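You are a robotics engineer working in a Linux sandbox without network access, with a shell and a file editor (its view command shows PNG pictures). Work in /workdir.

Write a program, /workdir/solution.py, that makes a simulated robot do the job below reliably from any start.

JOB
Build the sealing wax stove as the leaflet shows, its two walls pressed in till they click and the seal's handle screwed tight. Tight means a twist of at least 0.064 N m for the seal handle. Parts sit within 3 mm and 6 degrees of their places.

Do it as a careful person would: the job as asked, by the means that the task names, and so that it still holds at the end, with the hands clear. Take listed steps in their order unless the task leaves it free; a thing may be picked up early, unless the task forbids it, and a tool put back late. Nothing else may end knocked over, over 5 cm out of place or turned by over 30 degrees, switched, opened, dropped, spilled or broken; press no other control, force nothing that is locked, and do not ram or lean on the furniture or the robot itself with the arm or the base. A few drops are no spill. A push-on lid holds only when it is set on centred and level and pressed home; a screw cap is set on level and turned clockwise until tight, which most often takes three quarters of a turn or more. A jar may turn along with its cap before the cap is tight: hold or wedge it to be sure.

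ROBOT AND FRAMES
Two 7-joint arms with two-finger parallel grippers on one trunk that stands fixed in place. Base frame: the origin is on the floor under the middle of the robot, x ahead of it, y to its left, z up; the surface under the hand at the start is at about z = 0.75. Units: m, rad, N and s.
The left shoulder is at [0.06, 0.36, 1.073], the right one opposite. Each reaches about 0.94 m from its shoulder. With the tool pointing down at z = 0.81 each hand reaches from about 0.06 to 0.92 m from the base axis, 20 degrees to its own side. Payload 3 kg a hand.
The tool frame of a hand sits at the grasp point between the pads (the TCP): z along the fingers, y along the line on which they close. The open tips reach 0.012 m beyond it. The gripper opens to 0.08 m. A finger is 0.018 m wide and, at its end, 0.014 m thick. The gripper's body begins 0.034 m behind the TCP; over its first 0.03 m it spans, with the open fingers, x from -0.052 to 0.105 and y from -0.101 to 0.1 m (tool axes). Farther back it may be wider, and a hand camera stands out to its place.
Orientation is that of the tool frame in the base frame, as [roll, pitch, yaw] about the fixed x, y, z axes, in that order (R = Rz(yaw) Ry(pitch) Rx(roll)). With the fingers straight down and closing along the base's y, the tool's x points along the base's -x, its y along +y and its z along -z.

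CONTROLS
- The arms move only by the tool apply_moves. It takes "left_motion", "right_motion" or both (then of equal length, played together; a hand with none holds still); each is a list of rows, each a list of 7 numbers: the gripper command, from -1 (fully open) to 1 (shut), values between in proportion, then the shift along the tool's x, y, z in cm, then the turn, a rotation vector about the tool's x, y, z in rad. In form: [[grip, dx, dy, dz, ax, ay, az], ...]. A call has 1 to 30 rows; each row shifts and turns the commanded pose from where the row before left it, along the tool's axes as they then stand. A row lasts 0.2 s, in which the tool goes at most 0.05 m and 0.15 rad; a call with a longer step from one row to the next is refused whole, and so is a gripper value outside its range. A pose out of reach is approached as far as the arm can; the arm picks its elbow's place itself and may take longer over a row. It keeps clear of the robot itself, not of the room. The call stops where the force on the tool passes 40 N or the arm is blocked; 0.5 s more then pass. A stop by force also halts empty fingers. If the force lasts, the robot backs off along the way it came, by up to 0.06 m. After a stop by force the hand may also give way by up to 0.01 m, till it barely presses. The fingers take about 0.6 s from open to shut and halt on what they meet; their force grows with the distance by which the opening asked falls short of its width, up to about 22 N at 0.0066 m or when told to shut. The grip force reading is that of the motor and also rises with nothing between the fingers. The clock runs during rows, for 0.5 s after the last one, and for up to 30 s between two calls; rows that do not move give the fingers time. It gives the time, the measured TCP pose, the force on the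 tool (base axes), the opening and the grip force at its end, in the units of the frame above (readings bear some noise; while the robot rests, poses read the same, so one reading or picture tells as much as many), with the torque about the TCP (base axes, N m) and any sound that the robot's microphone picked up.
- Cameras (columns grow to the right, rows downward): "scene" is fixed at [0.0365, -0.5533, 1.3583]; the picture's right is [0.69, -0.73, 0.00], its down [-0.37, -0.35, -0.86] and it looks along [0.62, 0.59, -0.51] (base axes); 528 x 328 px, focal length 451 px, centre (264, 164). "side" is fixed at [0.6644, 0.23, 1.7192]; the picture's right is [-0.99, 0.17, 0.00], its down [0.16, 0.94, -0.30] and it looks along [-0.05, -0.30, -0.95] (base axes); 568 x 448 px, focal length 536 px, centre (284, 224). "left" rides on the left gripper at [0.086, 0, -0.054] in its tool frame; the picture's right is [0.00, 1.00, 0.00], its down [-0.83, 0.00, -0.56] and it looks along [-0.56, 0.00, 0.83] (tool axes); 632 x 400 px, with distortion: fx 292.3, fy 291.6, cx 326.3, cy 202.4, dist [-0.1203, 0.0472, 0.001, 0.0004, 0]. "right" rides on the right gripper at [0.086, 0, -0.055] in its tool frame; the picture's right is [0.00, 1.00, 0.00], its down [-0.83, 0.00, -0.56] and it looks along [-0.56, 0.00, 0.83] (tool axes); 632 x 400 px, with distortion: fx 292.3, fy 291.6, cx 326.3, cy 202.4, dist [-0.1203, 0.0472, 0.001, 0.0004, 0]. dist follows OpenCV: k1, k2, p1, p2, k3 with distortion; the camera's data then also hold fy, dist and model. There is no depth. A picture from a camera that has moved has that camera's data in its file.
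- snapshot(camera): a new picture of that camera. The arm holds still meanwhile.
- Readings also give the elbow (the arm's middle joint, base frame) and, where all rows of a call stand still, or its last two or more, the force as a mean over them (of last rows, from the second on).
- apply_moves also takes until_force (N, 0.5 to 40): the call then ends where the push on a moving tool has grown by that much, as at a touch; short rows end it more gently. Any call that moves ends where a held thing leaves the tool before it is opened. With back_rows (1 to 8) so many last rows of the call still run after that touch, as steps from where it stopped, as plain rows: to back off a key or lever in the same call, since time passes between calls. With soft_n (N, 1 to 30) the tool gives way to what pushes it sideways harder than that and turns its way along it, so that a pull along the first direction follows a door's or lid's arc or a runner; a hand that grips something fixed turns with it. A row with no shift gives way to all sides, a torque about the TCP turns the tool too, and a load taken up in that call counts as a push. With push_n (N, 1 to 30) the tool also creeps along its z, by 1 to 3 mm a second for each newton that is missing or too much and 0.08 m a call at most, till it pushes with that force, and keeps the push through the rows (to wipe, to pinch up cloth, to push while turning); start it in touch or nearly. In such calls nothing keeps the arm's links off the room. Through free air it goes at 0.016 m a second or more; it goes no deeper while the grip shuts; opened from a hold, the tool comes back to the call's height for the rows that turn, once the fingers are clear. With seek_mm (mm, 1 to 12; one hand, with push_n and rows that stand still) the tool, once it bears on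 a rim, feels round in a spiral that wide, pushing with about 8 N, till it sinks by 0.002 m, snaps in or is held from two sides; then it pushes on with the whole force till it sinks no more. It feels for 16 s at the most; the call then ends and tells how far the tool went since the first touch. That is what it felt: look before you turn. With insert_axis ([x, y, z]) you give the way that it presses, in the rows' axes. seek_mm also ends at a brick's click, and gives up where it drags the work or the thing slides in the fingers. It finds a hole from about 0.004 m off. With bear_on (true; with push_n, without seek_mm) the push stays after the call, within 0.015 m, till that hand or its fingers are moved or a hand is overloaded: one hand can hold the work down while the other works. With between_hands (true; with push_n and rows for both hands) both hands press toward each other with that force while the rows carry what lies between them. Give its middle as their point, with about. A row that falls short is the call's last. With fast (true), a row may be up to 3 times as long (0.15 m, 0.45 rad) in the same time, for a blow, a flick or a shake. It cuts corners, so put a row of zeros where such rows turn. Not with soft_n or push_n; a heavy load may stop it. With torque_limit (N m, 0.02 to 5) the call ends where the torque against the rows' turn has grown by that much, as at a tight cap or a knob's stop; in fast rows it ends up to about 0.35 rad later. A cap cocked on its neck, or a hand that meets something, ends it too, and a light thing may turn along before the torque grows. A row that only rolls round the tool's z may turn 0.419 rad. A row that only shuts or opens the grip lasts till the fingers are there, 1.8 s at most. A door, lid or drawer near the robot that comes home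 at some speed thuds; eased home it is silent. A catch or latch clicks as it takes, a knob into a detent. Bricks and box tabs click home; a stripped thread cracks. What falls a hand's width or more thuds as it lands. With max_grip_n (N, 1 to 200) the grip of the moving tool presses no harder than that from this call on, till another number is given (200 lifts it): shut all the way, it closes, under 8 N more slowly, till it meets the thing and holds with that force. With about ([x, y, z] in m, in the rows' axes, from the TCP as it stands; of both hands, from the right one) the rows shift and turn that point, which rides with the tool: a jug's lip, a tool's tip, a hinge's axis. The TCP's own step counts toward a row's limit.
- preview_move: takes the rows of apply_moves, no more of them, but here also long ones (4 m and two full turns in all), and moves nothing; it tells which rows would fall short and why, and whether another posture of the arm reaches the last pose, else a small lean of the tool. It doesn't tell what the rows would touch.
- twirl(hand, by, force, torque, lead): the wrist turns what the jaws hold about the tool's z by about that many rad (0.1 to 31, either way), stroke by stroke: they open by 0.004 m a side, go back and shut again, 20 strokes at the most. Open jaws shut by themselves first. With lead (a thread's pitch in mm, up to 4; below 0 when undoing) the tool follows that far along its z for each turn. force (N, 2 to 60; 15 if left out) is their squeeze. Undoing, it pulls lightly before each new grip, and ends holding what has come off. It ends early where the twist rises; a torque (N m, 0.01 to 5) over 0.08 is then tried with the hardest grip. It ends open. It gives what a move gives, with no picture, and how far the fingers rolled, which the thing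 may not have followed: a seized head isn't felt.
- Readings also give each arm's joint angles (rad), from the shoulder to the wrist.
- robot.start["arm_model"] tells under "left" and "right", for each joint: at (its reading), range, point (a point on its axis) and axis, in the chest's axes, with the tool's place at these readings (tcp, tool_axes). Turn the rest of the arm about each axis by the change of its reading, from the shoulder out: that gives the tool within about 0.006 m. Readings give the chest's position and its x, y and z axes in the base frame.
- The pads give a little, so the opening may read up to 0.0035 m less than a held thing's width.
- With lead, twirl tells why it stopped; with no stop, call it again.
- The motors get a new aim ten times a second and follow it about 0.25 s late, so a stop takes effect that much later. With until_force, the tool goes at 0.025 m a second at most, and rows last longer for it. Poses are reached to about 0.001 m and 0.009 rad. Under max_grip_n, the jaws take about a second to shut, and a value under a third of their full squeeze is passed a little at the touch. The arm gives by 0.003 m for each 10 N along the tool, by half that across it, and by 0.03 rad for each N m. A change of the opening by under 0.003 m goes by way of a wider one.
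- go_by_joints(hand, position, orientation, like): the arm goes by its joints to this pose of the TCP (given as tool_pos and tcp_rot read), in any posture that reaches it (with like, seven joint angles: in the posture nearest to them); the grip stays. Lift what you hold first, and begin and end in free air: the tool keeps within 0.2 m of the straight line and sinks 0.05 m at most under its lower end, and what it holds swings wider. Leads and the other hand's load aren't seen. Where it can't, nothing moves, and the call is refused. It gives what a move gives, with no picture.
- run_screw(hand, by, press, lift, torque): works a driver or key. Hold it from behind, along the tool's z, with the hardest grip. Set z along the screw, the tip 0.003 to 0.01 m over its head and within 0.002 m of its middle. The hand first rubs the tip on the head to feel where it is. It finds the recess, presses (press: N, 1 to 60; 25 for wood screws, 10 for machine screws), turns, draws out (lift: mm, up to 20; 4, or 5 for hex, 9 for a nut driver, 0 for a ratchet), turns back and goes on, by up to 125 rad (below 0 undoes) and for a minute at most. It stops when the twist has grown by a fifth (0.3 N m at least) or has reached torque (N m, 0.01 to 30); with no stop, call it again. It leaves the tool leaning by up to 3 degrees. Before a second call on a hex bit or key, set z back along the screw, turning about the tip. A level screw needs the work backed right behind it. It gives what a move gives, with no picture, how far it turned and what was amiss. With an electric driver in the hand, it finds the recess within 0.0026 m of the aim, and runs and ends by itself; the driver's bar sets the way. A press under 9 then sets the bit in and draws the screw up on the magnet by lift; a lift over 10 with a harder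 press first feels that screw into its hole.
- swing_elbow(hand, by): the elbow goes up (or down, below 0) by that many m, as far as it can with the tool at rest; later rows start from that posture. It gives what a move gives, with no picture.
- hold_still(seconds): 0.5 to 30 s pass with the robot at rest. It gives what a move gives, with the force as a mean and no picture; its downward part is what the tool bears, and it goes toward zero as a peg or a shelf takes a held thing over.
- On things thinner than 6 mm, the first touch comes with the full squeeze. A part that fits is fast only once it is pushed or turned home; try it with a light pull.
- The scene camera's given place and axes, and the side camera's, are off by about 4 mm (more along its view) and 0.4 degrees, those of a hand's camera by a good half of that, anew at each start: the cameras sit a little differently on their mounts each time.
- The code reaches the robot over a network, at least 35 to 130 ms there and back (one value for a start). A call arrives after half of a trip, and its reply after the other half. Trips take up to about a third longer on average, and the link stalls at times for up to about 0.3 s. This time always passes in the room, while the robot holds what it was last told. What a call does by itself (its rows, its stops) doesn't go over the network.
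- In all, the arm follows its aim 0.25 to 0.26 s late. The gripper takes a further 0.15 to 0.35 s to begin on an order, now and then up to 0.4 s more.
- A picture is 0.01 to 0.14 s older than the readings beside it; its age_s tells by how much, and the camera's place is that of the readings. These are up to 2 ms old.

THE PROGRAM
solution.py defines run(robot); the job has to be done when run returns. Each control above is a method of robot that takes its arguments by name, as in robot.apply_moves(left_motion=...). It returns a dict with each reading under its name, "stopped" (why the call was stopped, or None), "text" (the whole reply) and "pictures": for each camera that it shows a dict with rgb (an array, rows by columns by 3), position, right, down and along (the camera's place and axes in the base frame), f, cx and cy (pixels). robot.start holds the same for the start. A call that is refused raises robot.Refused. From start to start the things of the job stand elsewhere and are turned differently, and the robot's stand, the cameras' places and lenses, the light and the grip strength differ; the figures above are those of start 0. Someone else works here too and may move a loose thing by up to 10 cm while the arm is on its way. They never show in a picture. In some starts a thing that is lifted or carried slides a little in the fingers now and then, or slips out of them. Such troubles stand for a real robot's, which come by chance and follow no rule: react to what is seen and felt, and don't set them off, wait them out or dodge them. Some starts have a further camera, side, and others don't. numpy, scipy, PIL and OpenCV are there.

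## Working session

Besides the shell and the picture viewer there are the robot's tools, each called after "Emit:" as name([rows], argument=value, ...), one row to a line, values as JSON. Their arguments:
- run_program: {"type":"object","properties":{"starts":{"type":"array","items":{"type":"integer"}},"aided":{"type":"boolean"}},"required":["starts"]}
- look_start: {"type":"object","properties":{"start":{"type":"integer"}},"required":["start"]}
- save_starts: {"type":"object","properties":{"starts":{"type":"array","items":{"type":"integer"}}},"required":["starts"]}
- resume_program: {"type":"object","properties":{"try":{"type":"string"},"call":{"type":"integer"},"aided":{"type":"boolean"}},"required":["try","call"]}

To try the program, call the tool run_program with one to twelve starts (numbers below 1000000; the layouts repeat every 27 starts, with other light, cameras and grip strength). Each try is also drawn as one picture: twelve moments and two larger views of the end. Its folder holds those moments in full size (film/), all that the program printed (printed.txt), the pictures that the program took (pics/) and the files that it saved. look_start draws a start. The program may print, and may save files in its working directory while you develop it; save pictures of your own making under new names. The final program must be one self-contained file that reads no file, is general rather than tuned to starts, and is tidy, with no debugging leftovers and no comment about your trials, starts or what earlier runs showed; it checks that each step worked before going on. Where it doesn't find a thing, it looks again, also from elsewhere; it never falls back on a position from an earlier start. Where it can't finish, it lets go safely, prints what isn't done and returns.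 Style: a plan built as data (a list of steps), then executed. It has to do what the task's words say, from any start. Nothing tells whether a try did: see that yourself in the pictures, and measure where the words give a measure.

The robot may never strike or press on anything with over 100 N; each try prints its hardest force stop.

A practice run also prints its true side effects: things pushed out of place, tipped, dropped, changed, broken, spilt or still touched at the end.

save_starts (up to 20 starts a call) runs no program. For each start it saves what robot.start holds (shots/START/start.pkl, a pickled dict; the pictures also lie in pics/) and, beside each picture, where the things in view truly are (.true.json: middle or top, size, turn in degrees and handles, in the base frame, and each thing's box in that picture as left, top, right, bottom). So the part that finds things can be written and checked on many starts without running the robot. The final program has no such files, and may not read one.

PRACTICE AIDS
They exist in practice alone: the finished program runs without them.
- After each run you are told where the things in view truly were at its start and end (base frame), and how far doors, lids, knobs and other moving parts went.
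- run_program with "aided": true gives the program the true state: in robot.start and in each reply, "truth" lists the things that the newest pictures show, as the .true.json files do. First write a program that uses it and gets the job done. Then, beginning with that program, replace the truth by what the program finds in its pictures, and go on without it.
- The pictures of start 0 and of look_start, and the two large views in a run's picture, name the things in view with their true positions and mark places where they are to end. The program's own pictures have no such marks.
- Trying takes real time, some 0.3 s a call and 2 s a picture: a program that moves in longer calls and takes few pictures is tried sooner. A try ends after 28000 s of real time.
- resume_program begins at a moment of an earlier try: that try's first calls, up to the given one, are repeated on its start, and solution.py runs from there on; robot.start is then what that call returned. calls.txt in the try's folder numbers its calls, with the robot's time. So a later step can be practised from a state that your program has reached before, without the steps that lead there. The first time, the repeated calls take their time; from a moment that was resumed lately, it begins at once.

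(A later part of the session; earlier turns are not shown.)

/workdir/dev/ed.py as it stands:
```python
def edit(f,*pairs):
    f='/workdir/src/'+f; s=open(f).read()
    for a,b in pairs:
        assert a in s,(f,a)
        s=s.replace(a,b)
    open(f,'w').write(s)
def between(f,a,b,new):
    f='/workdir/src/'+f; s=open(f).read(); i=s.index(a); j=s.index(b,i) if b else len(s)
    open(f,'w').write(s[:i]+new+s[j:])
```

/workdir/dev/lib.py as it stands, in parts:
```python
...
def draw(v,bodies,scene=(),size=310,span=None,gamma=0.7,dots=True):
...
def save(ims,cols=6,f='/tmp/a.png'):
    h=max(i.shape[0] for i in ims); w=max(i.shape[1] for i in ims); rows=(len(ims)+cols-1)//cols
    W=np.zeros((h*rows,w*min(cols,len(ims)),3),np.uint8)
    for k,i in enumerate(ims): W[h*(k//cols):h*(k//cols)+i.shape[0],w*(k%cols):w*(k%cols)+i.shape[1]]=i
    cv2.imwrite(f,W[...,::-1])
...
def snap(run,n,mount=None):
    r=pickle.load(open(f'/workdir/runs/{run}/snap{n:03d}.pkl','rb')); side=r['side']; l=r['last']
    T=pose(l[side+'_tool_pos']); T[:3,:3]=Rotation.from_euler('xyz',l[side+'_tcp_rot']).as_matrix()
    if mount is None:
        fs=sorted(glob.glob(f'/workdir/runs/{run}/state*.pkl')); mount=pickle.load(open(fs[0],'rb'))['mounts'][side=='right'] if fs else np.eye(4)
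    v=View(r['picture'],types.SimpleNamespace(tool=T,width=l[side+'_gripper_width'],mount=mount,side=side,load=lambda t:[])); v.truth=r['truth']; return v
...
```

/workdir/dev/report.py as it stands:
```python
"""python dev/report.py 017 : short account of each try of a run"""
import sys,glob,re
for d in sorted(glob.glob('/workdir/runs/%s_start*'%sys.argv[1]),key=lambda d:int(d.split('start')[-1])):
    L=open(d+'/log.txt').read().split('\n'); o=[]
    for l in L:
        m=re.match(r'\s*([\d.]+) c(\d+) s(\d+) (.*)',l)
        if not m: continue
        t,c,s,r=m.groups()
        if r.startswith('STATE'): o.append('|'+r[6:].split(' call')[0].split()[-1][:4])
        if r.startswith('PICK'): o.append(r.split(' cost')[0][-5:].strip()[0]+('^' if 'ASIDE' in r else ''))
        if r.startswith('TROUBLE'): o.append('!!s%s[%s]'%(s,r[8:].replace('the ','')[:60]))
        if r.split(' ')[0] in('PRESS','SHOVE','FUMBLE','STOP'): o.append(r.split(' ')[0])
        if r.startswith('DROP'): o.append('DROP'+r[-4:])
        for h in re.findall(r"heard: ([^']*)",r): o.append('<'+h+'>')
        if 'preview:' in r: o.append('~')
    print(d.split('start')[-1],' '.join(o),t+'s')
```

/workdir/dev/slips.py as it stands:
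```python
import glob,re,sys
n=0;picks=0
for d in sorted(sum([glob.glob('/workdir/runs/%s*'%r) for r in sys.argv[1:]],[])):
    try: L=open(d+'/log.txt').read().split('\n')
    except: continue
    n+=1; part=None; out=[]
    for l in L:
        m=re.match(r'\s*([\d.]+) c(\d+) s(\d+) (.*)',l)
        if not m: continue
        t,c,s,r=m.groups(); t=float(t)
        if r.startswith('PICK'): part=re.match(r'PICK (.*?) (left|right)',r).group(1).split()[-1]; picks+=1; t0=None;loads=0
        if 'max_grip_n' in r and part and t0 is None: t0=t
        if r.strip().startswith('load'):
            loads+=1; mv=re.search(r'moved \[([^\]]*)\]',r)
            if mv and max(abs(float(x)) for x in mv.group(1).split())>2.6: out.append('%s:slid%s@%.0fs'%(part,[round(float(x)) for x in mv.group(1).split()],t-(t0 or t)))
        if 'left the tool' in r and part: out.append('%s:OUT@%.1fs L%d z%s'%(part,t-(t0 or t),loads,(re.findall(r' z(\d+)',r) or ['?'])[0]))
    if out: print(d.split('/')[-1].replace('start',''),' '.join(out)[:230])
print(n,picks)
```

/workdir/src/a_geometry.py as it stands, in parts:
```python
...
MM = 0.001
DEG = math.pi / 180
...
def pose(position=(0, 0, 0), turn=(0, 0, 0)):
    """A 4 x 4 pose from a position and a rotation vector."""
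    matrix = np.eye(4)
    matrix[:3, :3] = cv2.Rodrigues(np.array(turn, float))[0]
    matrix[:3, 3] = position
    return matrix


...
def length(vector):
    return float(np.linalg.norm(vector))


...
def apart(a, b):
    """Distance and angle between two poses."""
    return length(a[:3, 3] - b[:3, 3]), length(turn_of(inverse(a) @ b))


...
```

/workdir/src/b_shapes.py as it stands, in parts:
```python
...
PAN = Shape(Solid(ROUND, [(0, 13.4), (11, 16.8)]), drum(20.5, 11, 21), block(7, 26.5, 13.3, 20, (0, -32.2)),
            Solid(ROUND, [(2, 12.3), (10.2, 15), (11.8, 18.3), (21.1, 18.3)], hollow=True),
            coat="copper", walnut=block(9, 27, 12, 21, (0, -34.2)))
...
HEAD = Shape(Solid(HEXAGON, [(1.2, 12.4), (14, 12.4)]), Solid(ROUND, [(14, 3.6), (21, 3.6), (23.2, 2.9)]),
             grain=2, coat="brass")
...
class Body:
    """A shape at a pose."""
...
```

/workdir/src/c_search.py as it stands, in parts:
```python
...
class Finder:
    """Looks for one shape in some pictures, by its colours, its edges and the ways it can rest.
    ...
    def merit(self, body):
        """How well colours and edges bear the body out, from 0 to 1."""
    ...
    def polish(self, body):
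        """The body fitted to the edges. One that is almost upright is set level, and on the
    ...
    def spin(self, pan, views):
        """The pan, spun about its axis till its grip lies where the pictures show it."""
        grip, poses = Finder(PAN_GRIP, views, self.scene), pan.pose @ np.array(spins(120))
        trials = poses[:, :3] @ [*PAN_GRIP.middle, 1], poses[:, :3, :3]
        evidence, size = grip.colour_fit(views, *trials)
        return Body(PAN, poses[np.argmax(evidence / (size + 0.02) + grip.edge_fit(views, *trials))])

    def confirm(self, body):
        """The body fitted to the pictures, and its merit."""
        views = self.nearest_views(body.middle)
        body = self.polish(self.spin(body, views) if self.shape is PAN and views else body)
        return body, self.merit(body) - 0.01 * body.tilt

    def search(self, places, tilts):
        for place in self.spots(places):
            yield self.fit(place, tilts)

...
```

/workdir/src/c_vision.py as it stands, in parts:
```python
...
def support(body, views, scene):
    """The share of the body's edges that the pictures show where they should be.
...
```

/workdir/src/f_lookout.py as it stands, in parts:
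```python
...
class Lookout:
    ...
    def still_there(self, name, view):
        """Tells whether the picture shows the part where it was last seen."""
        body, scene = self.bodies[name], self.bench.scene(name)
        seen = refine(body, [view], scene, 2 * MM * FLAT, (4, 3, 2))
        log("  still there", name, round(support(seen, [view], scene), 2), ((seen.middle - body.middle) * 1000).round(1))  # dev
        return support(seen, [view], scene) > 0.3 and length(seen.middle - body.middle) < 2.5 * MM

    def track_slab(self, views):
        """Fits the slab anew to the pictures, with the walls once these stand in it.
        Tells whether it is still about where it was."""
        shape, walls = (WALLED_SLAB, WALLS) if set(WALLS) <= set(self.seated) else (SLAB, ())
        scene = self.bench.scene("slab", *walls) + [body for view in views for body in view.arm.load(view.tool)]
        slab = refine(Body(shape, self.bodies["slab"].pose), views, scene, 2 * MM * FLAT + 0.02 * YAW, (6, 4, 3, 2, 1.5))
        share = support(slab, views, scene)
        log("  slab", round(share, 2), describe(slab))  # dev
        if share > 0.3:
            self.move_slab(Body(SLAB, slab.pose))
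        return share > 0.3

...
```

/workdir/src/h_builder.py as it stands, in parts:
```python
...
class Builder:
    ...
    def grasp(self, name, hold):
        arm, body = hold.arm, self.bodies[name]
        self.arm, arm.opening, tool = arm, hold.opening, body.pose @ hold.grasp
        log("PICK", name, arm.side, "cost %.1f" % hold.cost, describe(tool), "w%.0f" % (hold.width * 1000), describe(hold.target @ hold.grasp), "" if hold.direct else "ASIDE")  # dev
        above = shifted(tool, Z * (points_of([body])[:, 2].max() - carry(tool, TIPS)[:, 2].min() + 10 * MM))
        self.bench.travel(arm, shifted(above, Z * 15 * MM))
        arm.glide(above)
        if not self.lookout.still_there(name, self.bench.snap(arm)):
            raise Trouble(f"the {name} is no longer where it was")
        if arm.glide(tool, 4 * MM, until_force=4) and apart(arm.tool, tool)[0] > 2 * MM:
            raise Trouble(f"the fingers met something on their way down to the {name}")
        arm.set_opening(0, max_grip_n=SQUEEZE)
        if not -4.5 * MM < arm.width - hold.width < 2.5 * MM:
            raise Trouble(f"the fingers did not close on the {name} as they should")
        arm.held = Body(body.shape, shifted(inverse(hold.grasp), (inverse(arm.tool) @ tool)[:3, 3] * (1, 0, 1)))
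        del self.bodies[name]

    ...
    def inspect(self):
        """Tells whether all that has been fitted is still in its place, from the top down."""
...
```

```bash
cd /workdir && PYTHONPATH=dev python - <<'E'
from ed import *
edit('c_search.py',
('''        body = self.polish(self.spin(body, views) if self.shape is PAN and views else body)
        return body, self.merit(body) - 0.01 * body.tilt
''','''        bodies = map(self.polish, [body, self.spin(body, views)] if self.shape is PAN and views else [body])
        return max(((body, self.merit(body) - 0.01 * body.tilt) for body in bodies), key=lambda each: each[1])
'''))
E
python build.py dev '{"limit":1400}'; rm -rf runs/01[1-9]_start*/snap*.pkl; df -h /workdir | tail -1
```

```text
dev 1992 lines
/dev/vda        252G  4.8G   77G   6% /
```

Emit:
run_program(starts=[56,57,58,59,60,61,62,63,64,65], aided=true)

```text
start 56: the program ran to its end; ended at 752 s after 474 calls; force stops 0; side effects: none; picture: runs/025_start56/film.png
truly, at the start (base frame, m): stone slab middle [0.556, -0.072, 0.769], turned -98.0 degrees; tea light middle [0.394, -0.085, 0.765], turned -28.0 degrees; hob plate middle [0.456, 0.091, 0.769], turned -91.0 degrees; melting pan middle [0.463, -0.369, 0.769], turned 13.0 degrees; wax bead pot middle [0.443, -0.181, 0.773], turned -34.0 degrees; six-sided seal head middle [0.374, -0.004, 0.761], turned -128.0 degrees; side wall middle [0.567, 0.12, 0.788], turned -91.0 degrees; side wall middle [0.566, 0.06, 0.788], turned -91.0 degrees; seal handle middle [0.53, -0.324, 0.79], turned -161.0 degrees; index card middle [0.69, 0.14, 0.751], turned -87.0 degrees; wax stove leaflet middle [0.735, -0.14, 0.883], turned -90.0 degrees; blue project board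 middle [0.51, -0.114, 0.759], turned -91.0 degrees; index card middle [0.81, 0.14, 0.751], turned -90.0 degrees
truly, at the end (base frame, m): stone slab middle [0.555, -0.073, 0.769], turned -98.0 degrees; tea light middle [0.561, -0.031, 0.781], turned -31.0 degrees; hob plate middle [0.561, -0.031, 0.824], turned -98.0 degrees; melting pan middle [0.548, -0.029, 0.825], turned -99.0 degrees; wax bead pot middle [0.569, -0.137, 0.787], turned -93.0 degrees; six-sided seal head middle [0.522, -0.131, 0.784], turned -101.0 degrees; side wall middle [0.566, 0.006, 0.799], turned -98.0 degrees; side wall middle [0.555, -0.068, 0.799], turned -98.0 degrees; seal handle middle [0.522, -0.131, 0.818], turned -170.0 degrees
Trying again, as the seal head is no longer where it was.
Trying again, as the seal head is no longer where it was.
Trying again, as the seal head is no longer where it was.
Trying again, as the seal head is no longer where it was.
Trying again, as the seal head is no longer where it was.
Trying again, as the seal head is no longer where it was.
Trying again, as the seal head is no longer where it was.
The stove is built.

start 57: the program ran to its end; ended at 599 s after 322 calls; force stops 0; side effects: none; picture: runs/025_start57/film.png
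truly, at the start (base frame, m): stone slab middle [0.67, 0.107, 0.769], turned -41.0 degrees; tea light middle [0.525, 0.082, 0.767], turned -121.0 degrees; hob plate middle [0.463, 0.159, 0.769], turned -45.0 degrees; melting pan middle [0.745, -0.22, 0.764], turned 37.0 degrees; wax bead pot middle [0.605, -0.08, 0.769], turned 114.0 degrees; six-sided seal head middle [0.847, -0.062, 0.77], turned 94.0 degrees; side wall middle [0.52, 0.258, 0.788], turned -45.0 degrees; side wall middle [0.562, 0.216, 0.788], turned -45.0 degrees; seal handle middle [0.825, -0.262, 0.781], turned 176.0 degrees; index card middle [0.601, 0.375, 0.751], turned -42.0 degrees; blue project board middle [0.647, 0.053, 0.759], turned -45.0 degrees; index card middle [0.686, 0.46, 0.751], turned -45.0 degrees; wax stove leaflet middle [0.861, 0.159, 0.883], turned -45.0 degrees
truly, at the end (base frame, m): stone slab middle [0.669, 0.107, 0.769], turned -41.0 degrees; tea light middle [0.638, 0.135, 0.781], turned -37.0 degrees; hob plate middle [0.638, 0.134, 0.824], turned -42.0 degrees; melting pan middle [0.63, 0.125, 0.825], turned -42.0 degrees; wax bead pot middle [0.731, 0.084, 0.787], turned 76.0 degrees; six-sided seal head middle [0.7, 0.048, 0.784], turned 140.0 degrees; side wall middle [0.61, 0.159, 0.799], turned -41.0 degrees; side wall middle [0.666, 0.11, 0.799], turned -41.0 degrees; seal handle middle [0.7, 0.048, 0.818], turned -174.0 degrees; index card middle [0.601, 0.375, 0.751], turned -42.0 degrees
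truly, parts that move: wax warmer switch slides from 0 (shut) to 12 (open) mm: 0 at the start, 0 to 0 on the way, 0 at the end
The stove is built.

start 58: the program ran to its end; ended at 580 s after 313 calls; force stops 0; side effects: none; picture: runs/025_start58/film.png
truly, at the start (base frame, m): stone slab middle [0.575, -0.07, 0.769], turned -90.0 degrees; tea light middle [0.441, -0.035, 0.767], turned -45.0 degrees; hob plate middle [0.49, 0.135, 0.769], turned -90.0 degrees; melting pan middle [0.615, -0.333, 0.769], turned -153.0 degrees; wax bead pot middle [0.507, -0.257, 0.773], turned -173.0 degrees; six-sided seal head middle [0.517, -0.366, 0.761], turned 156.0 degrees; side wall middle [0.6, 0.165, 0.788], turned -90.0 degrees; side wall middle [0.6, 0.105, 0.788], turned -90.0 degrees; seal handle middle [0.416, -0.27, 0.781], turned -88.0 degrees; blue project board middle [0.545, -0.07, 0.759], turned -90.0 degrees; wax stove leaflet middle [0.783, -0.131, 0.883], turned -93.0 degrees; index card middle [0.74, 0.19, 0.751], turned -87.0 degrees
truly, at the end (base frame, m): stone slab middle [0.573, -0.069, 0.769], turned -90.0 degrees; tea light middle [0.572, -0.027, 0.781], turned -39.0 degrees; hob plate middle [0.573, -0.028, 0.824], turned -90.0 degrees; melting pan middle [0.56, -0.028, 0.825], turned -89.0 degrees; wax bead pot middle [0.598, -0.132, 0.787], turned 139.0 degrees; six-sided seal head middle [0.549, -0.132, 0.784], turned -151.0 degrees; side wall middle [0.573, 0.01, 0.799], turned -90.0 degrees; side wall middle [0.573, -0.064, 0.799], turned -90.0 degrees; seal handle middle [0.549, -0.132, 0.818], turned -90.0 degrees
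truly, parts that move: wax warmer switch slides from 0 (shut) to 12 (open) mm: 0 at the start, 0 to 0 on the way, 0 at the end
The stove is built.

start 59: the program ran to its end; ended at 655 s after 379 calls; force stops 0; side effects: none; picture: runs/025_start59/film.png
truly, at the start (base frame, m): stone slab middle [0.59, -0.112, 0.769], turned -91.0 degrees; tea light middle [0.455, -0.069, 0.767], turned -164.0 degrees; hob plate middle [0.508, 0.094, 0.769], turned -91.0 degrees; melting pan middle [0.578, -0.285, 0.769], turned -77.0 degrees; wax bead pot middle [0.564, -0.374, 0.773], turned 43.0 degrees; six-sided seal head middle [0.618, -0.476, 0.761], turned -14.0 degrees; side wall middle [0.618, 0.123, 0.788], turned -91.0 degrees; side wall middle [0.617, 0.063, 0.788], turned -91.0 degrees; seal handle middle [0.504, -0.185, 0.79], turned -178.0 degrees; blue project board middle [0.56, -0.112, 0.759], turned -91.0 degrees; wax stove leaflet middle [0.785, -0.14, 0.883], turned -90.0 degrees; index card middle [0.74, 0.14, 0.751], turned -87.0 degrees
truly, at the end (base frame, m): stone slab middle [0.59, -0.112, 0.769], turned -91.0 degrees; tea light middle [0.59, -0.07, 0.781], turned -154.0 degrees; hob plate middle [0.591, -0.07, 0.824], turned -91.0 degrees; melting pan middle [0.578, -0.07, 0.825], turned -91.0 degrees; wax bead pot middle [0.613, -0.175, 0.787], turned 7.0 degrees; six-sided seal head middle [0.565, -0.174, 0.784], turned 147.0 degrees; side wall middle [0.591, -0.033, 0.799], turned -90.0 degrees; side wall middle [0.59, -0.107, 0.799], turned -91.0 degrees; seal handle middle [0.565, -0.174, 0.818], turned -179.0 degrees
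Trying again, as the pan is no longer where it was.
Trying again, as the right hand was stopped in row 16 (right hand): the held thing left the tool; the commanded pose is now the measured one.
The stove is built.

start 60: the program ran to its end; ended at 611 s after 336 calls; force stops 0; side effects: none; picture: runs/025_start60/film.png
truly, at the start (base frame, m): stone slab middle [0.625, -0.05, 0.769], turned -88.0 degrees; tea light middle [0.595, -0.296, 0.767], turned 102.0 degrees; hob plate middle [0.534, 0.152, 0.769], turned -88.0 degrees; melting pan middle [0.505, -0.101, 0.769], turned -92.0 degrees; wax bead pot middle [0.481, -0.328, 0.769], turned -126.0 degrees; six-sided seal head middle [0.544, -0.268, 0.77], turned -77.0 degrees; side wall middle [0.643, 0.185, 0.788], turned -88.0 degrees; side wall middle [0.645, 0.125, 0.788], turned -88.0 degrees; seal handle middle [0.528, -0.03, 0.79], turned 168.0 degrees; wax stove leaflet middle [0.835, -0.09, 0.883], turned -90.0 degrees; blue project board middle [0.595, -0.051, 0.759], turned -88.0 degrees; index card middle [0.79, 0.19, 0.751], turned -87.0 degrees
truly, at the end (base frame, m): stone slab middle [0.625, -0.051, 0.769], turned -88.0 degrees; tea light middle [0.623, -0.008, 0.781], turned 93.0 degrees; hob plate middle [0.624, -0.009, 0.824], turned -89.0 degrees; melting pan middle [0.611, -0.009, 0.825], turned -88.0 degrees; wax bead pot middle [0.65, -0.112, 0.787], turned -161.0 degrees; six-sided seal head middle [0.602, -0.113, 0.784], turned -30.0 degrees; side wall middle [0.624, -0.046, 0.799], turned -88.0 degrees; side wall middle [0.622, 0.028, 0.799], turned -88.0 degrees; seal handle middle [0.602, -0.113, 0.818], turned 159.0 degrees
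Trying again, as the fingers met something on their way down to the seal head.
The stove is built.

start 61: the program ran to its end; ended at 570 s after 304 calls; force stops 0; side effects: none; picture: runs/025_start61/film.png
truly, at the start (base frame, m): stone slab middle [0.635, -0.009, 0.769], turned -90.0 degrees; tea light middle [0.486, 0.056, 0.764], turned -52.0 degrees; hob plate middle [0.551, 0.196, 0.769], turned -90.0 degrees; melting pan middle [0.575, -0.225, 0.769], turned -89.0 degrees; wax bead pot middle [0.679, -0.158, 0.773], turned -116.0 degrees; six-sided seal head middle [0.471, -0.264, 0.761], turned -103.0 degrees; side wall middle [0.662, 0.225, 0.788], turned -90.0 degrees; side wall middle [0.661, 0.165, 0.788], turned -90.0 degrees; seal handle middle [0.519, -0.039, 0.79], turned 18.0 degrees; index card middle [0.79, 0.24, 0.751], turned -87.0 degrees; wax stove leaflet middle [0.835, -0.04, 0.883], turned -90.0 degrees; blue project board middle [0.605, -0.009, 0.759], turned -90.0 degrees; index card middle [0.91, 0.24, 0.751], turned -90.0 degrees
truly, at the end (base frame, m): stone slab middle [0.635, -0.01, 0.769], turned -90.0 degrees; tea light middle [0.635, 0.033, 0.781], turned -59.0 degrees; hob plate middle [0.635, 0.032, 0.824], turned -90.0 degrees; melting pan middle [0.623, 0.032, 0.825], turned -89.0 degrees; wax bead pot middle [0.659, -0.072, 0.787], turned -9.0 degrees; six-sided seal head middle [0.611, -0.072, 0.784], turned -30.0 degrees; side wall middle [0.635, 0.069, 0.799], turned -91.0 degrees; side wall middle [0.635, -0.005, 0.799], turned -90.0 degrees; seal handle middle [0.611, -0.072, 0.818], turned 11.0 degrees
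The stove is built.

start 62: the program ran to its end; ended at 706 s after 389 calls; force stops 0; side effects: none; picture: runs/025_start62/film.png
truly, at the start (base frame, m): stone slab middle [0.534, -0.104, 0.769], turned 9.0 degrees; tea light middle [0.643, -0.201, 0.767], turned 171.0 degrees; hob plate middle [0.493, 0.147, 0.769], turned -89.0 degrees; melting pan middle [0.525, -0.25, 0.769], turned -10.0 degrees; wax bead pot middle [0.409, -0.271, 0.766], turned 93.0 degrees; six-sided seal head middle [0.41, -0.219, 0.76], turned 150.0 degrees; side wall middle [0.603, 0.178, 0.788], turned -89.0 degrees; side wall middle [0.604, 0.118, 0.788], turned -89.0 degrees; seal handle middle [0.543, -0.314, 0.79], turned -89.0 degrees; index card middle [0.74, 0.19, 0.751], turned -87.0 degrees; blue project board middle [0.551, -0.057, 0.759], turned -89.0 degrees; index card middle [0.86, 0.19, 0.751], turned -90.0 degrees; wax stove leaflet middle [0.785, -0.09, 0.883], turned -90.0 degrees
truly, at the end (base frame, m): stone slab middle [0.534, -0.104, 0.769], turned 10.0 degrees; tea light middle [0.493, -0.111, 0.781], turned 176.0 degrees; hob plate middle [0.492, -0.111, 0.824], turned -170.0 degrees; melting pan middle [0.494, -0.123, 0.825], turned 10.0 degrees; wax bead pot middle [0.591, -0.071, 0.787], turned -127.0 degrees; six-sided seal head middle [0.599, -0.118, 0.784], turned 128.0 degrees; side wall middle [0.456, -0.117, 0.799], turned -170.0 degrees; side wall middle [0.529, -0.105, 0.799], turned -170.0 degrees; seal handle middle [0.599, -0.118, 0.818], turned -81.0 degrees
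truly, parts that move: print key slides from 0 (shut) to 2 (open) mm: -0 at the start, -0 to -0 on the way, -0 at the end
The stove is built.

start 63: the program ran to its end; ended at 574 s after 310 calls; force stops 0; side effects: none; picture: runs/025_start63/film.png
truly, at the start (base frame, m): stone slab middle [0.613, -0.139, 0.769], turned -95.0 degrees; tea light middle [0.445, -0.109, 0.767], turned 137.0 degrees; hob plate middle [0.49, 0.085, 0.769], turned -90.0 degrees; melting pan middle [0.585, -0.489, 0.76], turned -55.0 degrees; wax bead pot middle [0.615, -0.418, 0.768], turned 155.0 degrees; six-sided seal head middle [0.44, -0.356, 0.77], turned -45.0 degrees; side wall middle [0.6, 0.115, 0.788], turned -90.0 degrees; side wall middle [0.6, 0.055, 0.788], turned -90.0 degrees; seal handle middle [0.56, -0.338, 0.79], turned 87.0 degrees; index card middle [0.74, 0.14, 0.751], turned -87.0 degrees; index card middle [0.86, 0.14, 0.751], turned -90.0 degrees; wax stove leaflet middle [0.785, -0.14, 0.883], turned -90.0 degrees; blue project board middle [0.545, -0.12, 0.759], turned -90.0 degrees; print key middle [1.035, 0.102, 0.814], slid to -0.0 (shut 0.0, open 0.002); printer power switch middle [1.05, 0.154, 0.813], slid to 0.0 (shut 0.0, open 0.012)
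truly, at the end (base frame, m): stone slab middle [0.613, -0.139, 0.769], turned -95.0 degrees; tea light middle [0.617, -0.098, 0.781], turned 133.0 degrees; hob plate middle [0.616, -0.097, 0.824], turned -95.0 degrees; melting pan middle [0.604, -0.097, 0.825], turned -94.0 degrees; wax bead pot middle [0.631, -0.203, 0.787], turned 44.0 degrees; six-sided seal head middle [0.583, -0.199, 0.784], turned 23.0 degrees; side wall middle [0.613, -0.134, 0.799], turned -95.0 degrees; side wall middle [0.62, -0.06, 0.799], turned -95.0 degrees; seal handle middle [0.583, -0.199, 0.818], turned 90.0 degrees
truly, parts that move: print key slides from 0 (shut) to 2 (open) mm: -0 at the start, -0 to -0 on the way, -0 at the end; printer power switch slides from 0 (shut) to 12 (open) mm: 0 at the start, 0 to 0 on the way, 0 at the end; wax warmer switch slides from 0 (shut) to 12 (open) mm: 0 at the start, 0 to 0 on the way, 0 at the end; pen case lid turns from 0 (shut) to 115 (open) degrees: -0 at the start, -0 to -0 on the way, -0 at the end
The stove is built.

start 64: the program ran to its end; ended at 632 s after 314 calls; force stops 0; side effects: none; picture: runs/025_start64/film.png
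truly, at the start (base frame, m): stone slab middle [0.504, -0.097, 0.769], turned -95.0 degrees; tea light middle [0.433, -0.287, 0.764], turned 20.0 degrees; hob plate middle [0.491, 0.095, 0.769], turned -89.0 degrees; melting pan middle [0.511, -0.262, 0.769], turned 109.0 degrees; wax bead pot middle [0.516, -0.419, 0.766], turned -4.0 degrees; six-sided seal head middle [0.613, 0.026, 0.77], turned 169.0 degrees; side wall middle [0.6, 0.127, 0.788], turned -89.0 degrees; side wall middle [0.602, 0.067, 0.788], turned -89.0 degrees; seal handle middle [0.596, -0.333, 0.79], turned 132.0 degrees; blue project board middle [0.551, -0.109, 0.759], turned -89.0 degrees; index card middle [0.74, 0.14, 0.751], turned -87.0 degrees; wax stove leaflet middle [0.794, -0.148, 0.883], turned -90.0 degrees
truly, at the end (base frame, m): stone slab middle [0.504, -0.097, 0.769], turned -95.0 degrees; tea light middle [0.508, -0.055, 0.781], turned 17.0 degrees; hob plate middle [0.508, -0.055, 0.824], turned -95.0 degrees; melting pan middle [0.496, -0.054, 0.825], turned -96.0 degrees; wax bead pot middle [0.524, -0.161, 0.787], turned -152.0 degrees; six-sided seal head middle [0.475, -0.157, 0.784], turned -97.0 degrees; side wall middle [0.505, -0.092, 0.799], turned -95.0 degrees; side wall middle [0.511, -0.018, 0.799], turned -95.0 degrees; seal handle middle [0.475, -0.157, 0.818], turned 132.0 degrees
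The stove is built.

start 65: the program ran to its end; ended at 645 s after 339 calls; force stops 0; side effects: none; picture: runs/025_start65/film.png
truly, at the start (base frame, m): stone slab middle [0.701, 0.096, 0.769], turned 90.0 degrees; tea light middle [0.547, -0.1, 0.767], turned -141.0 degrees; hob plate middle [0.597, 0.251, 0.769], turned -91.0 degrees; melting pan middle [0.607, -0.184, 0.769], turned -117.0 degrees; wax bead pot middle [0.747, -0.249, 0.769], turned 180.0 degrees; six-sided seal head middle [0.523, -0.18, 0.765], turned -39.0 degrees; side wall middle [0.707, 0.28, 0.788], turned -91.0 degrees; side wall middle [0.707, 0.22, 0.788], turned -91.0 degrees; seal handle middle [0.725, -0.189, 0.79], turned 130.0 degrees; blue project board middle [0.65, 0.046, 0.759], turned -91.0 degrees
truly, at the end (base frame, m): stone slab middle [0.701, 0.096, 0.769], turned 90.0 degrees; tea light middle [0.701, 0.054, 0.781], turned -134.0 degrees; hob plate middle [0.701, 0.055, 0.824], turned -90.0 degrees; melting pan middle [0.714, 0.055, 0.825], turned 91.0 degrees; wax bead pot middle [0.677, 0.159, 0.787], turned -96.0 degrees; six-sided seal head middle [0.725, 0.158, 0.784], turned 30.0 degrees; side wall middle [0.701, 0.017, 0.799], turned -90.0 degrees; side wall middle [0.701, 0.091, 0.799], turned -90.0 degrees; seal handle middle [0.725, 0.158, 0.818], turned 121.0 degrees
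truly, parts that move: wax warmer switch slides from 0 (shut) to 12 (open) mm: 0 at the start, 0 to 0 on the way, 0 at the end; print key slides from 0 (shut) to 2 (open) mm: -0 at the start, -0 to -0 on the way, -0 at the end
The stove is built.
```

```bash
cd /workdir; python dev/report.py 025 | cut -c1-260; sed -n '/STATE seal head/,$p' runs/025_start56/log.txt | grep -E "seal head|still" | grep -vE "STATE|candidate.* -?0\.[012]" | cut -c1-150 | head -24; echo; sed -n '/STATE seal head/,$p' runs/025_start60/log.txt | grep -vE "STATE|VERIFY|slab|TRUTH [^s]" | cut -c1-150 | head -18; grep -h "still there" runs/02[0-5]*/log.txt | python -c "
import sys,re,collections,numpy as np
D=collections.defaultdict(list)
for l in sys.stdin:
    m=re.search(r'still there (.*) (\S+) \[(.*)\]',l); D[m.group(1).split()[-1]].append((float(m.group(2)),np.linalg.norm(np.array(m.group(3).split(),float))))
for k,v in D.items(): v=np.array(v); print(k,len(v),'support',np.sort(v[:,0])[:12],'shift',np.sort(v[:,1])[::-1][:6].round(1))"
```

```text
56 |ligh l |wall r <snap> |wall l <snap> |hob r |pan r |pot r |head r !!s58[seal head is no longer where it was] |head r !!s65[seal head is no longer where it was] |head r !!s72[seal head is no longer where it was] |head r !!s79[seal head is no longer where it
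57 |ligh l |wall l <snap> |wall l <snap> |hob l |pan r |pot l |head r |hand r |end 592.8s
58 |ligh l |wall l <snap> |wall l PRESS <snap> |hob r |pan r |pot r |head r |hand l |end 574.8s
59 |ligh l |wall r <snap> |wall l <snap> |hob r |pan r !!s44[pan is no longer where it was] |pan l |pot r |head r <thud> !!s69[right hand was stopped in row 16 (right hand): held thing le] |head r |hand r |end 649.9s
60 |ligh r |wall l <snap> |wall l <snap> |hob r |pan l |pot r |head r !!s58[fingers met something on their way down to seal head] |head r |hand r |end 605.3s
61 |ligh r |wall l <snap> |wall l <snap> |hob r |pan r |pot r |head r |hand r |end 564.5s
62 |ligh r |wall l <snap> |wall l <snap> |hob r |pan l |pot l^ |pot r |head l^ |head r^ |head r |hand r |end 700.4s
63 |ligh l |wall r <snap> |wall r <snap> |hob r |pan r |pot r |head r |hand r |end 568.4s
64 |ligh l |wall l <snap> |wall l <snap> |hob r |pan r |pot r |head r |hand r |end 626.8s
65 |ligh l |wall l <snap> |wall l <snap> <pop> PRESS <snap> |hob l |pan l |pot r |head l |hand r^ |hand l |end 638.9s
 310.1 c233 s57   candidate seal head 0.59 (373.9 -4.6 749.5) T0.0 y171.1
 310.1 c233 s57     TRUTH seal head err [-0.1 -0.6  0.7] tilt 0/0 yaw 171/-128.0
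 310.1 c233 s57 PICK seal head right cost 3.5 (372.5 -6.3 778.5) T170.0 y-128.9 w7 (521.1 -132.9 801.3) T170.0 y-98.1 
 317.5 c237 s58   still there seal head 0.28 [-0.2  0.5  0. ]
 319.3 c238 s58 TROUBLE the seal head is no longer where it was
 324.3 c244 s60   candidate seal head 0.58 (373.4 -4.4 750.1) T0.0 y170.6
 324.3 c244 s60     TRUTH seal head err [-0.6 -0.4  1.3] tilt 0/0 yaw 171/-128.0
 335.8 c256 s64   candidate seal head 0.6 (373.9 -4.5 749.4) T0.0 y170.7
 335.8 c256 s64     TRUTH seal head err [-0.1 -0.5  0.6] tilt 0/0 yaw 171/-128.0
 335.8 c256 s64 PICK seal head right cost 3.5 (372.5 -6.2 778.5) T170.0 y-129.3 w7 (521.6 -133.2 801.3) T170.0 y-97.9 
 341.7 c260 s65   still there seal head 0.26 [0.  0.7 0. ]
 343.5 c261 s65 TROUBLE the seal head is no longer where it was
 348.5 c267 s67   candidate seal head 0.62 (373.6 -4.4 749.6) T0.0 y170.9
 348.5 c267 s67     TRUTH seal head err [-0.4 -0.4  0.8] tilt 0/0 yaw 171/-128.0
 359.5 c279 s71   candidate seal head 0.6 (373.7 -4.4 749.7) T0.0 y171.5
 359.5 c279 s71     TRUTH seal head err [-0.3 -0.4  0.9] tilt 0/0 yaw 171/-128.0
 359.5 c279 s71 PICK seal head right cost 3.5 (372.3 -6.1 778.7) T170.0 y-128.5 w7 (521.7 -132.9 801.3) T170.0 y-97.9 
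 366.7 c283 s72   still there seal head 0.26 [-0.   0.2  0. ]
 368.6 c284 s72 TROUBLE the seal head is no longer where it was
 373.7 c290 s74   candidate seal head 0.6 (373.7 -4.4 749.7) T0.0 y170.9
 373.7 c290 s74     TRUTH seal head err [-0.3 -0.4  0.9] tilt 0/0 yaw 171/-128.0
 384.7 c302 s78   candidate seal head 0.59 (373.6 -4.5 750.0) T0.0 y170.9
 384.7 c302 s78     TRUTH seal head err [-0.4 -0.5  1.2] tilt 0/0 yaw 171/-128.0
 384.7 c302 s78 PICK seal head right cost 3.5 (372.2 -6.2 779.0) T170.0 y-129.1 w7 (521.6 -133.2 801.3) T170.0 y-97.9 

 310.7 c236 s57   candidate seal head 0.62 (544.3 -267.2 759.5) T0.0 y-76.7
 310.7 c236 s57     TRUTH seal head err [0.3 0.8 1.7] tilt 0/0 yaw -77/-77.0
 310.7 c236 s57 PICK seal head right cost 3.4 (544.3 -267.2 787.0) T180.0 y-166.7 w7 (602.9 -112.3 799.8) T180.0 y121.5 
 318.0 c240 s58   still there seal head 0.69 [0.4 0.  0. ]
 320.1 c241 s58    > apply r {'until_force': 4}  row 7: touch z785.3 F [0.0, -0.4, 0.0] M [-0.03, 0.01, 0.01] w23.5
 321.9 c242 s58 TROUBLE the fingers met something on their way down to the seal head
 325.9 c248 s60   candidate seal head 0.66 (543.9 -267.2 760.3) T0.0 y-76.3
 325.9 c248 s60     TRUTH seal head err [-0.1  0.8  2.5] tilt 0/0 yaw -76/-77.0
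 337.4 c260 s64   candidate seal head 0.65 (544.1 -267.2 759.6) T0.0 y-76.4
 337.4 c260 s64     TRUTH seal head err [0.1 0.8 1.8] tilt 0/0 yaw -76/-77.0
 337.4 c260 s64 PICK seal head right cost 3.4 (544.1 -267.2 787.1) T180.0 y-166.4 w7 (602.9 -112.5 799.8) T180.0 y-118.5 
 341.5 c264 s65   still there seal head 0.67 [0.6 0.2 0. ]
 343.6 c265 s65    > apply r {'until_force': 4}   z786.9 F [0.4, -0.9, 0.5] M [0.01, 0.01, 0.01] w23.1
 345.4 c266 s65    > apply r {'max_grip_n': 15}   z787.0 F [-1.0, 0.3, -1.0] M [0.0, -0.01, 0.04] w6.9
 350.3 c270 s66   load [0.62 0.46 0.47] moved [-0.5  0.  -0.1] [-0.2  0.9  0.3]
 350.3 c270 s66     TRUTH seal head err [0.9 0.7 1.6] tilt 1/0 yaw -29/-29.0
 354.8 c271 s66    > apply r {'until_force': 5}   z813.9 F [0.5, 0.2, 0.0] M [-0.01, -0.02, -0.03] w6.9
 354.8 c272 s67   load [0.59 0.19 0.12] moved [ 0.6  0.3 -0.2] [ 0.1 -1.2  0.6]
light 42 support [0.12 0.39 0.47 0.51 0.54 0.54 0.55 0.55 0.55 0.55 0.56 0.56] shift [2.4 2.2 1.3 1.2 1.1 1. ]
wall 84 support [0.43 0.43 0.44 0.45 0.46 0.47 0.47 0.48 0.49 0.5  0.5  0.5 ] shift [1.2 1.  1.  1.  0.9 0.8]
hob 44 support [0.42 0.43 0.45 0.46 0.46 0.46 0.47 0.47 0.47 0.47 0.48 0.49] shift [1.3 1.3 1.1 1.1 1.1 1. ]
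pan 38 support [0.03 0.43 0.46 0.46 0.47 0.48 0.48 0.51 0.54 0.54 0.54 0.55] shift [1.  0.9 0.9 0.9 0.8 0.8]
pot 33 support [0.02 0.03 0.49 0.54 0.54 0.55 0.57 0.58 0.6  0.6  0.61 0.62] shift [1.1 0.9 0.8 0.6 0.6 0.6]
head 40 support [0.26 0.26 0.26 0.27 0.28 0.3  0.3  0.3  0.39 0.4  0.4  0.45] shift [1.3 1.  0.9 0.8 0.8 0.8]
handle 30 support [0.52 0.52 0.52 0.55 0.58 0.61 0.61 0.62 0.65 0.66 0.67 0.69] shift [1.6 0.7 0.6 0.4 0.4 0.4]
```

```bash
cd /workdir && grep -h "still there" runs/02[0-5]*/log.txt | awk '$(NF-3)<0.36 || $(NF-4)<0.36' | grep -E " 0\.[0-3]" | grep -vE " 0\.[4-9][0-9]? \[" | cut -c1-90 | head -20; grep -l "still there tea light 0.12" runs/02*/log.txt; cat > dev/t33.py <<'E'
from lib import *
v=snap('025_start56',58); b=Body(HEAD,pose((.3739,-.0046,.7495),Z*171.1*DEG))
w=snap('025_start60',58); c=Body(HEAD,pose((.5443,-.2672,.7595),-Z*76.7*DEG))
save([draw(v,[b],size=420,span=.08),draw(v,[b],size=420,span=.08,dots=False),draw(w,[c],size=420,span=.08)],3)
print([t for t in w.truth if 'head' in t['name']])
E
cd dev && python t33.py
```

```text
 324.9 c203 s51   still there pot 0.02 [0.3 0.4 0. ]
  97.4 c58 s18   still there tea light 0.12 [0.3 2.4 0. ]
 353.9 c218 s55   still there pot 0.03 [ 0.3 -0.   0. ]
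 317.5 c237 s58   still there seal head 0.28 [-0.2  0.5  0. ]
 341.7 c260 s65   still there seal head 0.26 [0.  0.7 0. ]
 366.7 c283 s72   still there seal head 0.26 [-0.   0.2  0. ]
 390.1 c306 s79   still there seal head 0.3 [-0.1  0.2  0. ]
 413.9 c329 s86   still there seal head 0.27 [-0.   0.4  0. ]
 436.9 c352 s93   still there seal head 0.26 [-0.2  0.1  0. ]
 460.3 c375 s100   still there seal head 0.3 [-0.3  0.2  0. ]
 483.4 c398 s107   still there seal head 0.3 [-0.2 -0.1  0. ]
 220.1 c174 s44   still there pan 0.03 [0.2 0.8 0. ]
 340.6 c269 s69   still there seal head 0.39 [ 0.1 -0.1  0. ]
runs/021_start48/log.txt
[{'name': 'six-sided seal head', 'centre': [0.544, -0.268, 0.77], 'size': [0.029, 0.025, 0.023], 'yaw': -77.0, 'tilt': 0, 'foot_top_z': [0.759, 0.782]}]
```

View /tmp/a.png

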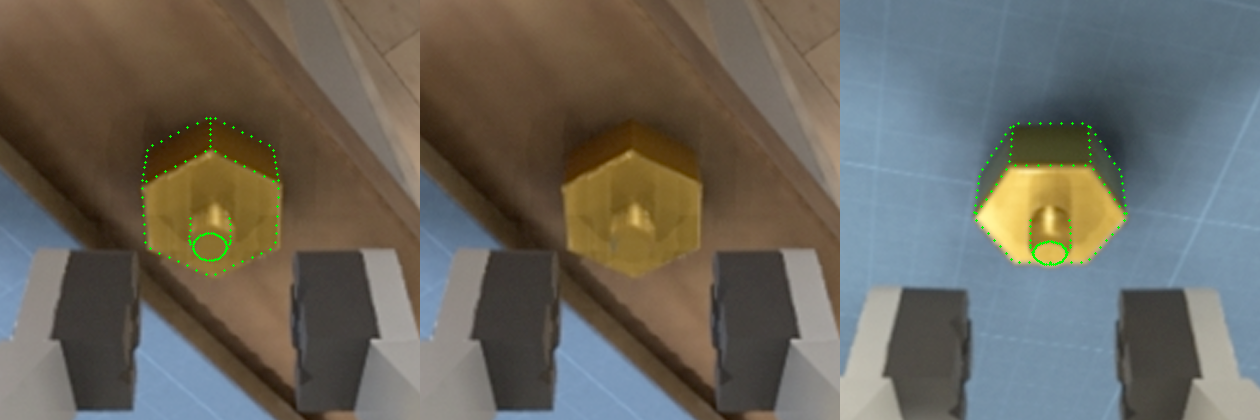

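```bash
cd /workdir && PYTHONPATH=dev python - <<'E'
from ed import *
between('f_lookout.py','        log("  still there"','    def track_slab','''        share = max(support(seen, [view], scene), Finder(body.shape, [view], scene).merit(seen))
        log("  still there", name, round(share, 2), ((seen.middle - body.middle) * 1000).round(1))  # dev
        return share > 0.27 and length(seen.middle - body.middle) < 3 * MM

''')
edit('h_builder.py',('until_force=4) and apart(arm.tool, tool)[0] > 2 * MM:','until_force=4) and arm.tool[2, 3] > tool[2, 3] + 1.5 * MM:'))
E
cat > dev/margins.py <<'E'
import glob,re,sys,collections,numpy as np
D=collections.defaultdict(list)
for d in sorted(sum([glob.glob('/workdir/runs/%s*'%r) for r in sys.argv[1:]],[])):
    try: L=open(d+'/log.txt').read().split('\n')
    except: continue
    tag=d.split('/')[-1].replace('start','')[1:]; part=None; best=0
    for l in L:
        if m:=re.search(r'PICK (.*?) (left|right)',l): part=m.group(1).split()[-1]
        s=(re.findall(r' s(\d+) ',l) or [''])[0]
        if m:=re.search(r'VERIFY (.*) share (\S+)',l): D['seat',m.group(1).split()[-1]].append((float(m.group(2)),tag+'s'+s))
        if m:=re.search(r'  load \[([^\]]*)\]',l): D['load',part].append((max(map(float,m.group(1).split())),tag+'s'+s))
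        if m:=re.search(r'  slab (\S+) \(',l): D['slab',''].append((float(m.group(1)),tag+'s'+s))
        if m:=re.search(r'on stud \[([^\]]*)\]',l): D['stud',''].append((max(map(float,m.group(1).split())),tag+'s'+s))
        if m:=re.search(r'still there (.*) (\S+) \[',l): D['still',''].append((float(m.group(2)),tag+'s'+s))
        if m:=re.search(r'mount .* \[([^\]]*)\]$',l): D['calib',''].append((min(map(float,re.findall(r'0\.\d+',m.group(1)))),tag+'s'+s))
        if m:=re.search(r'slab support \[([^\]]*)\]',l): v=sorted(map(float,m.group(1).split())); D['slabway',''].append((round(v[1]-v[0],2),tag+'s'+s))
for k,v in sorted(D.items()): print(*k,len(v),'med %.2f'%np.median([x for x,_ in v]),' '.join('%.2f(%s)'%x for x in sorted(v)[:5]))
E
python dev/margins.py 024 025
```

```text
calib  36 med 0.61 0.52(24_101s8) 0.52(24_45s8) 0.53(25_57s8) 0.55(24_36s8) 0.56(24_49s11)
load handle 21 med 0.60 0.44(25_60s73) 0.49(25_58s66) 0.53(25_63s67) 0.54(25_59s86) 0.56(25_57s68)
load head 22 med 0.58 0.37(25_58s60) 0.39(25_56s109) 0.45(25_65s59) 0.46(25_65s60) 0.49(25_64s62)
load hob 39 med 0.53 0.38(24_49s42) 0.41(24_101s39) 0.45(24_55s46) 0.47(24_36s58) 0.48(24_36s38)
load light 35 med 0.60 0.50(24_101s19) 0.51(25_59s17) 0.53(25_58s18) 0.54(25_56s18) 0.54(25_57s19)
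load pan 32 med 0.45 0.35(25_60s45) 0.36(25_59s56) 0.36(25_59s57) 0.37(25_58s45) 0.38(24_54s47)
load pot 21 med 0.62 0.53(25_64s55) 0.55(25_57s55) 0.56(25_64s54) 0.60(25_59s64) 0.60(25_61s52)
load wall 71 med 0.60 0.43(24_27s29) 0.43(25_59s31) 0.46(24_49s26) 0.50(24_54s34) 0.51(25_58s25)
seat handle 20 med 0.69 0.53(25_59s96) 0.54(25_60s83) 0.57(25_63s76) 0.62(25_62s92) 0.64(25_58s76)
seat head 10 med 0.59 0.51(25_60s69) 0.51(25_62s80) 0.54(25_57s64) 0.55(25_64s64) 0.58(25_63s62)
seat hob 50 med 0.61 0.44(24_101s54) 0.48(24_36s69) 0.49(25_59s96) 0.50(25_60s62) 0.50(25_60s83)
seat light 34 med 0.67 0.56(25_57s22) 0.57(24_36s20) 0.58(25_59s20) 0.60(25_56s20) 0.60(25_61s20)
seat pan 42 med 0.60 0.36(24_45s61) 0.49(25_62s94) 0.52(24_101s54) 0.53(24_45s59) 0.53(25_59s96)
seat pot 29 med 0.72 0.66(25_58s55) 0.67(25_62s65) 0.68(25_60s83) 0.68(25_63s76) 0.69(25_59s66)
seat wall 56 med 0.66 0.56(24_49s36) 0.57(25_59s34) 0.57(25_60s34) 0.58(24_36s27) 0.58(25_60s27)
slab  405 med 0.60 0.41(25_60s46) 0.42(24_45s20) 0.42(25_59s57) 0.43(25_57s20) 0.44(24_36s18)
slabway  18 med 0.21 0.07(25_58s5) 0.09(25_57s5) 0.13(24_36s5) 0.17(25_62s5) 0.18(24_27s5)
still  137 med 0.57 0.03(25_59s44) 0.26(25_56s65) 0.26(25_56s72) 0.26(25_56s93) 0.27(25_56s86)
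stud  50 med 0.69 0.46(25_58s70) 0.56(25_58s69) 0.56(25_60s78) 0.57(25_57s73) 0.57(25_62s89)
```

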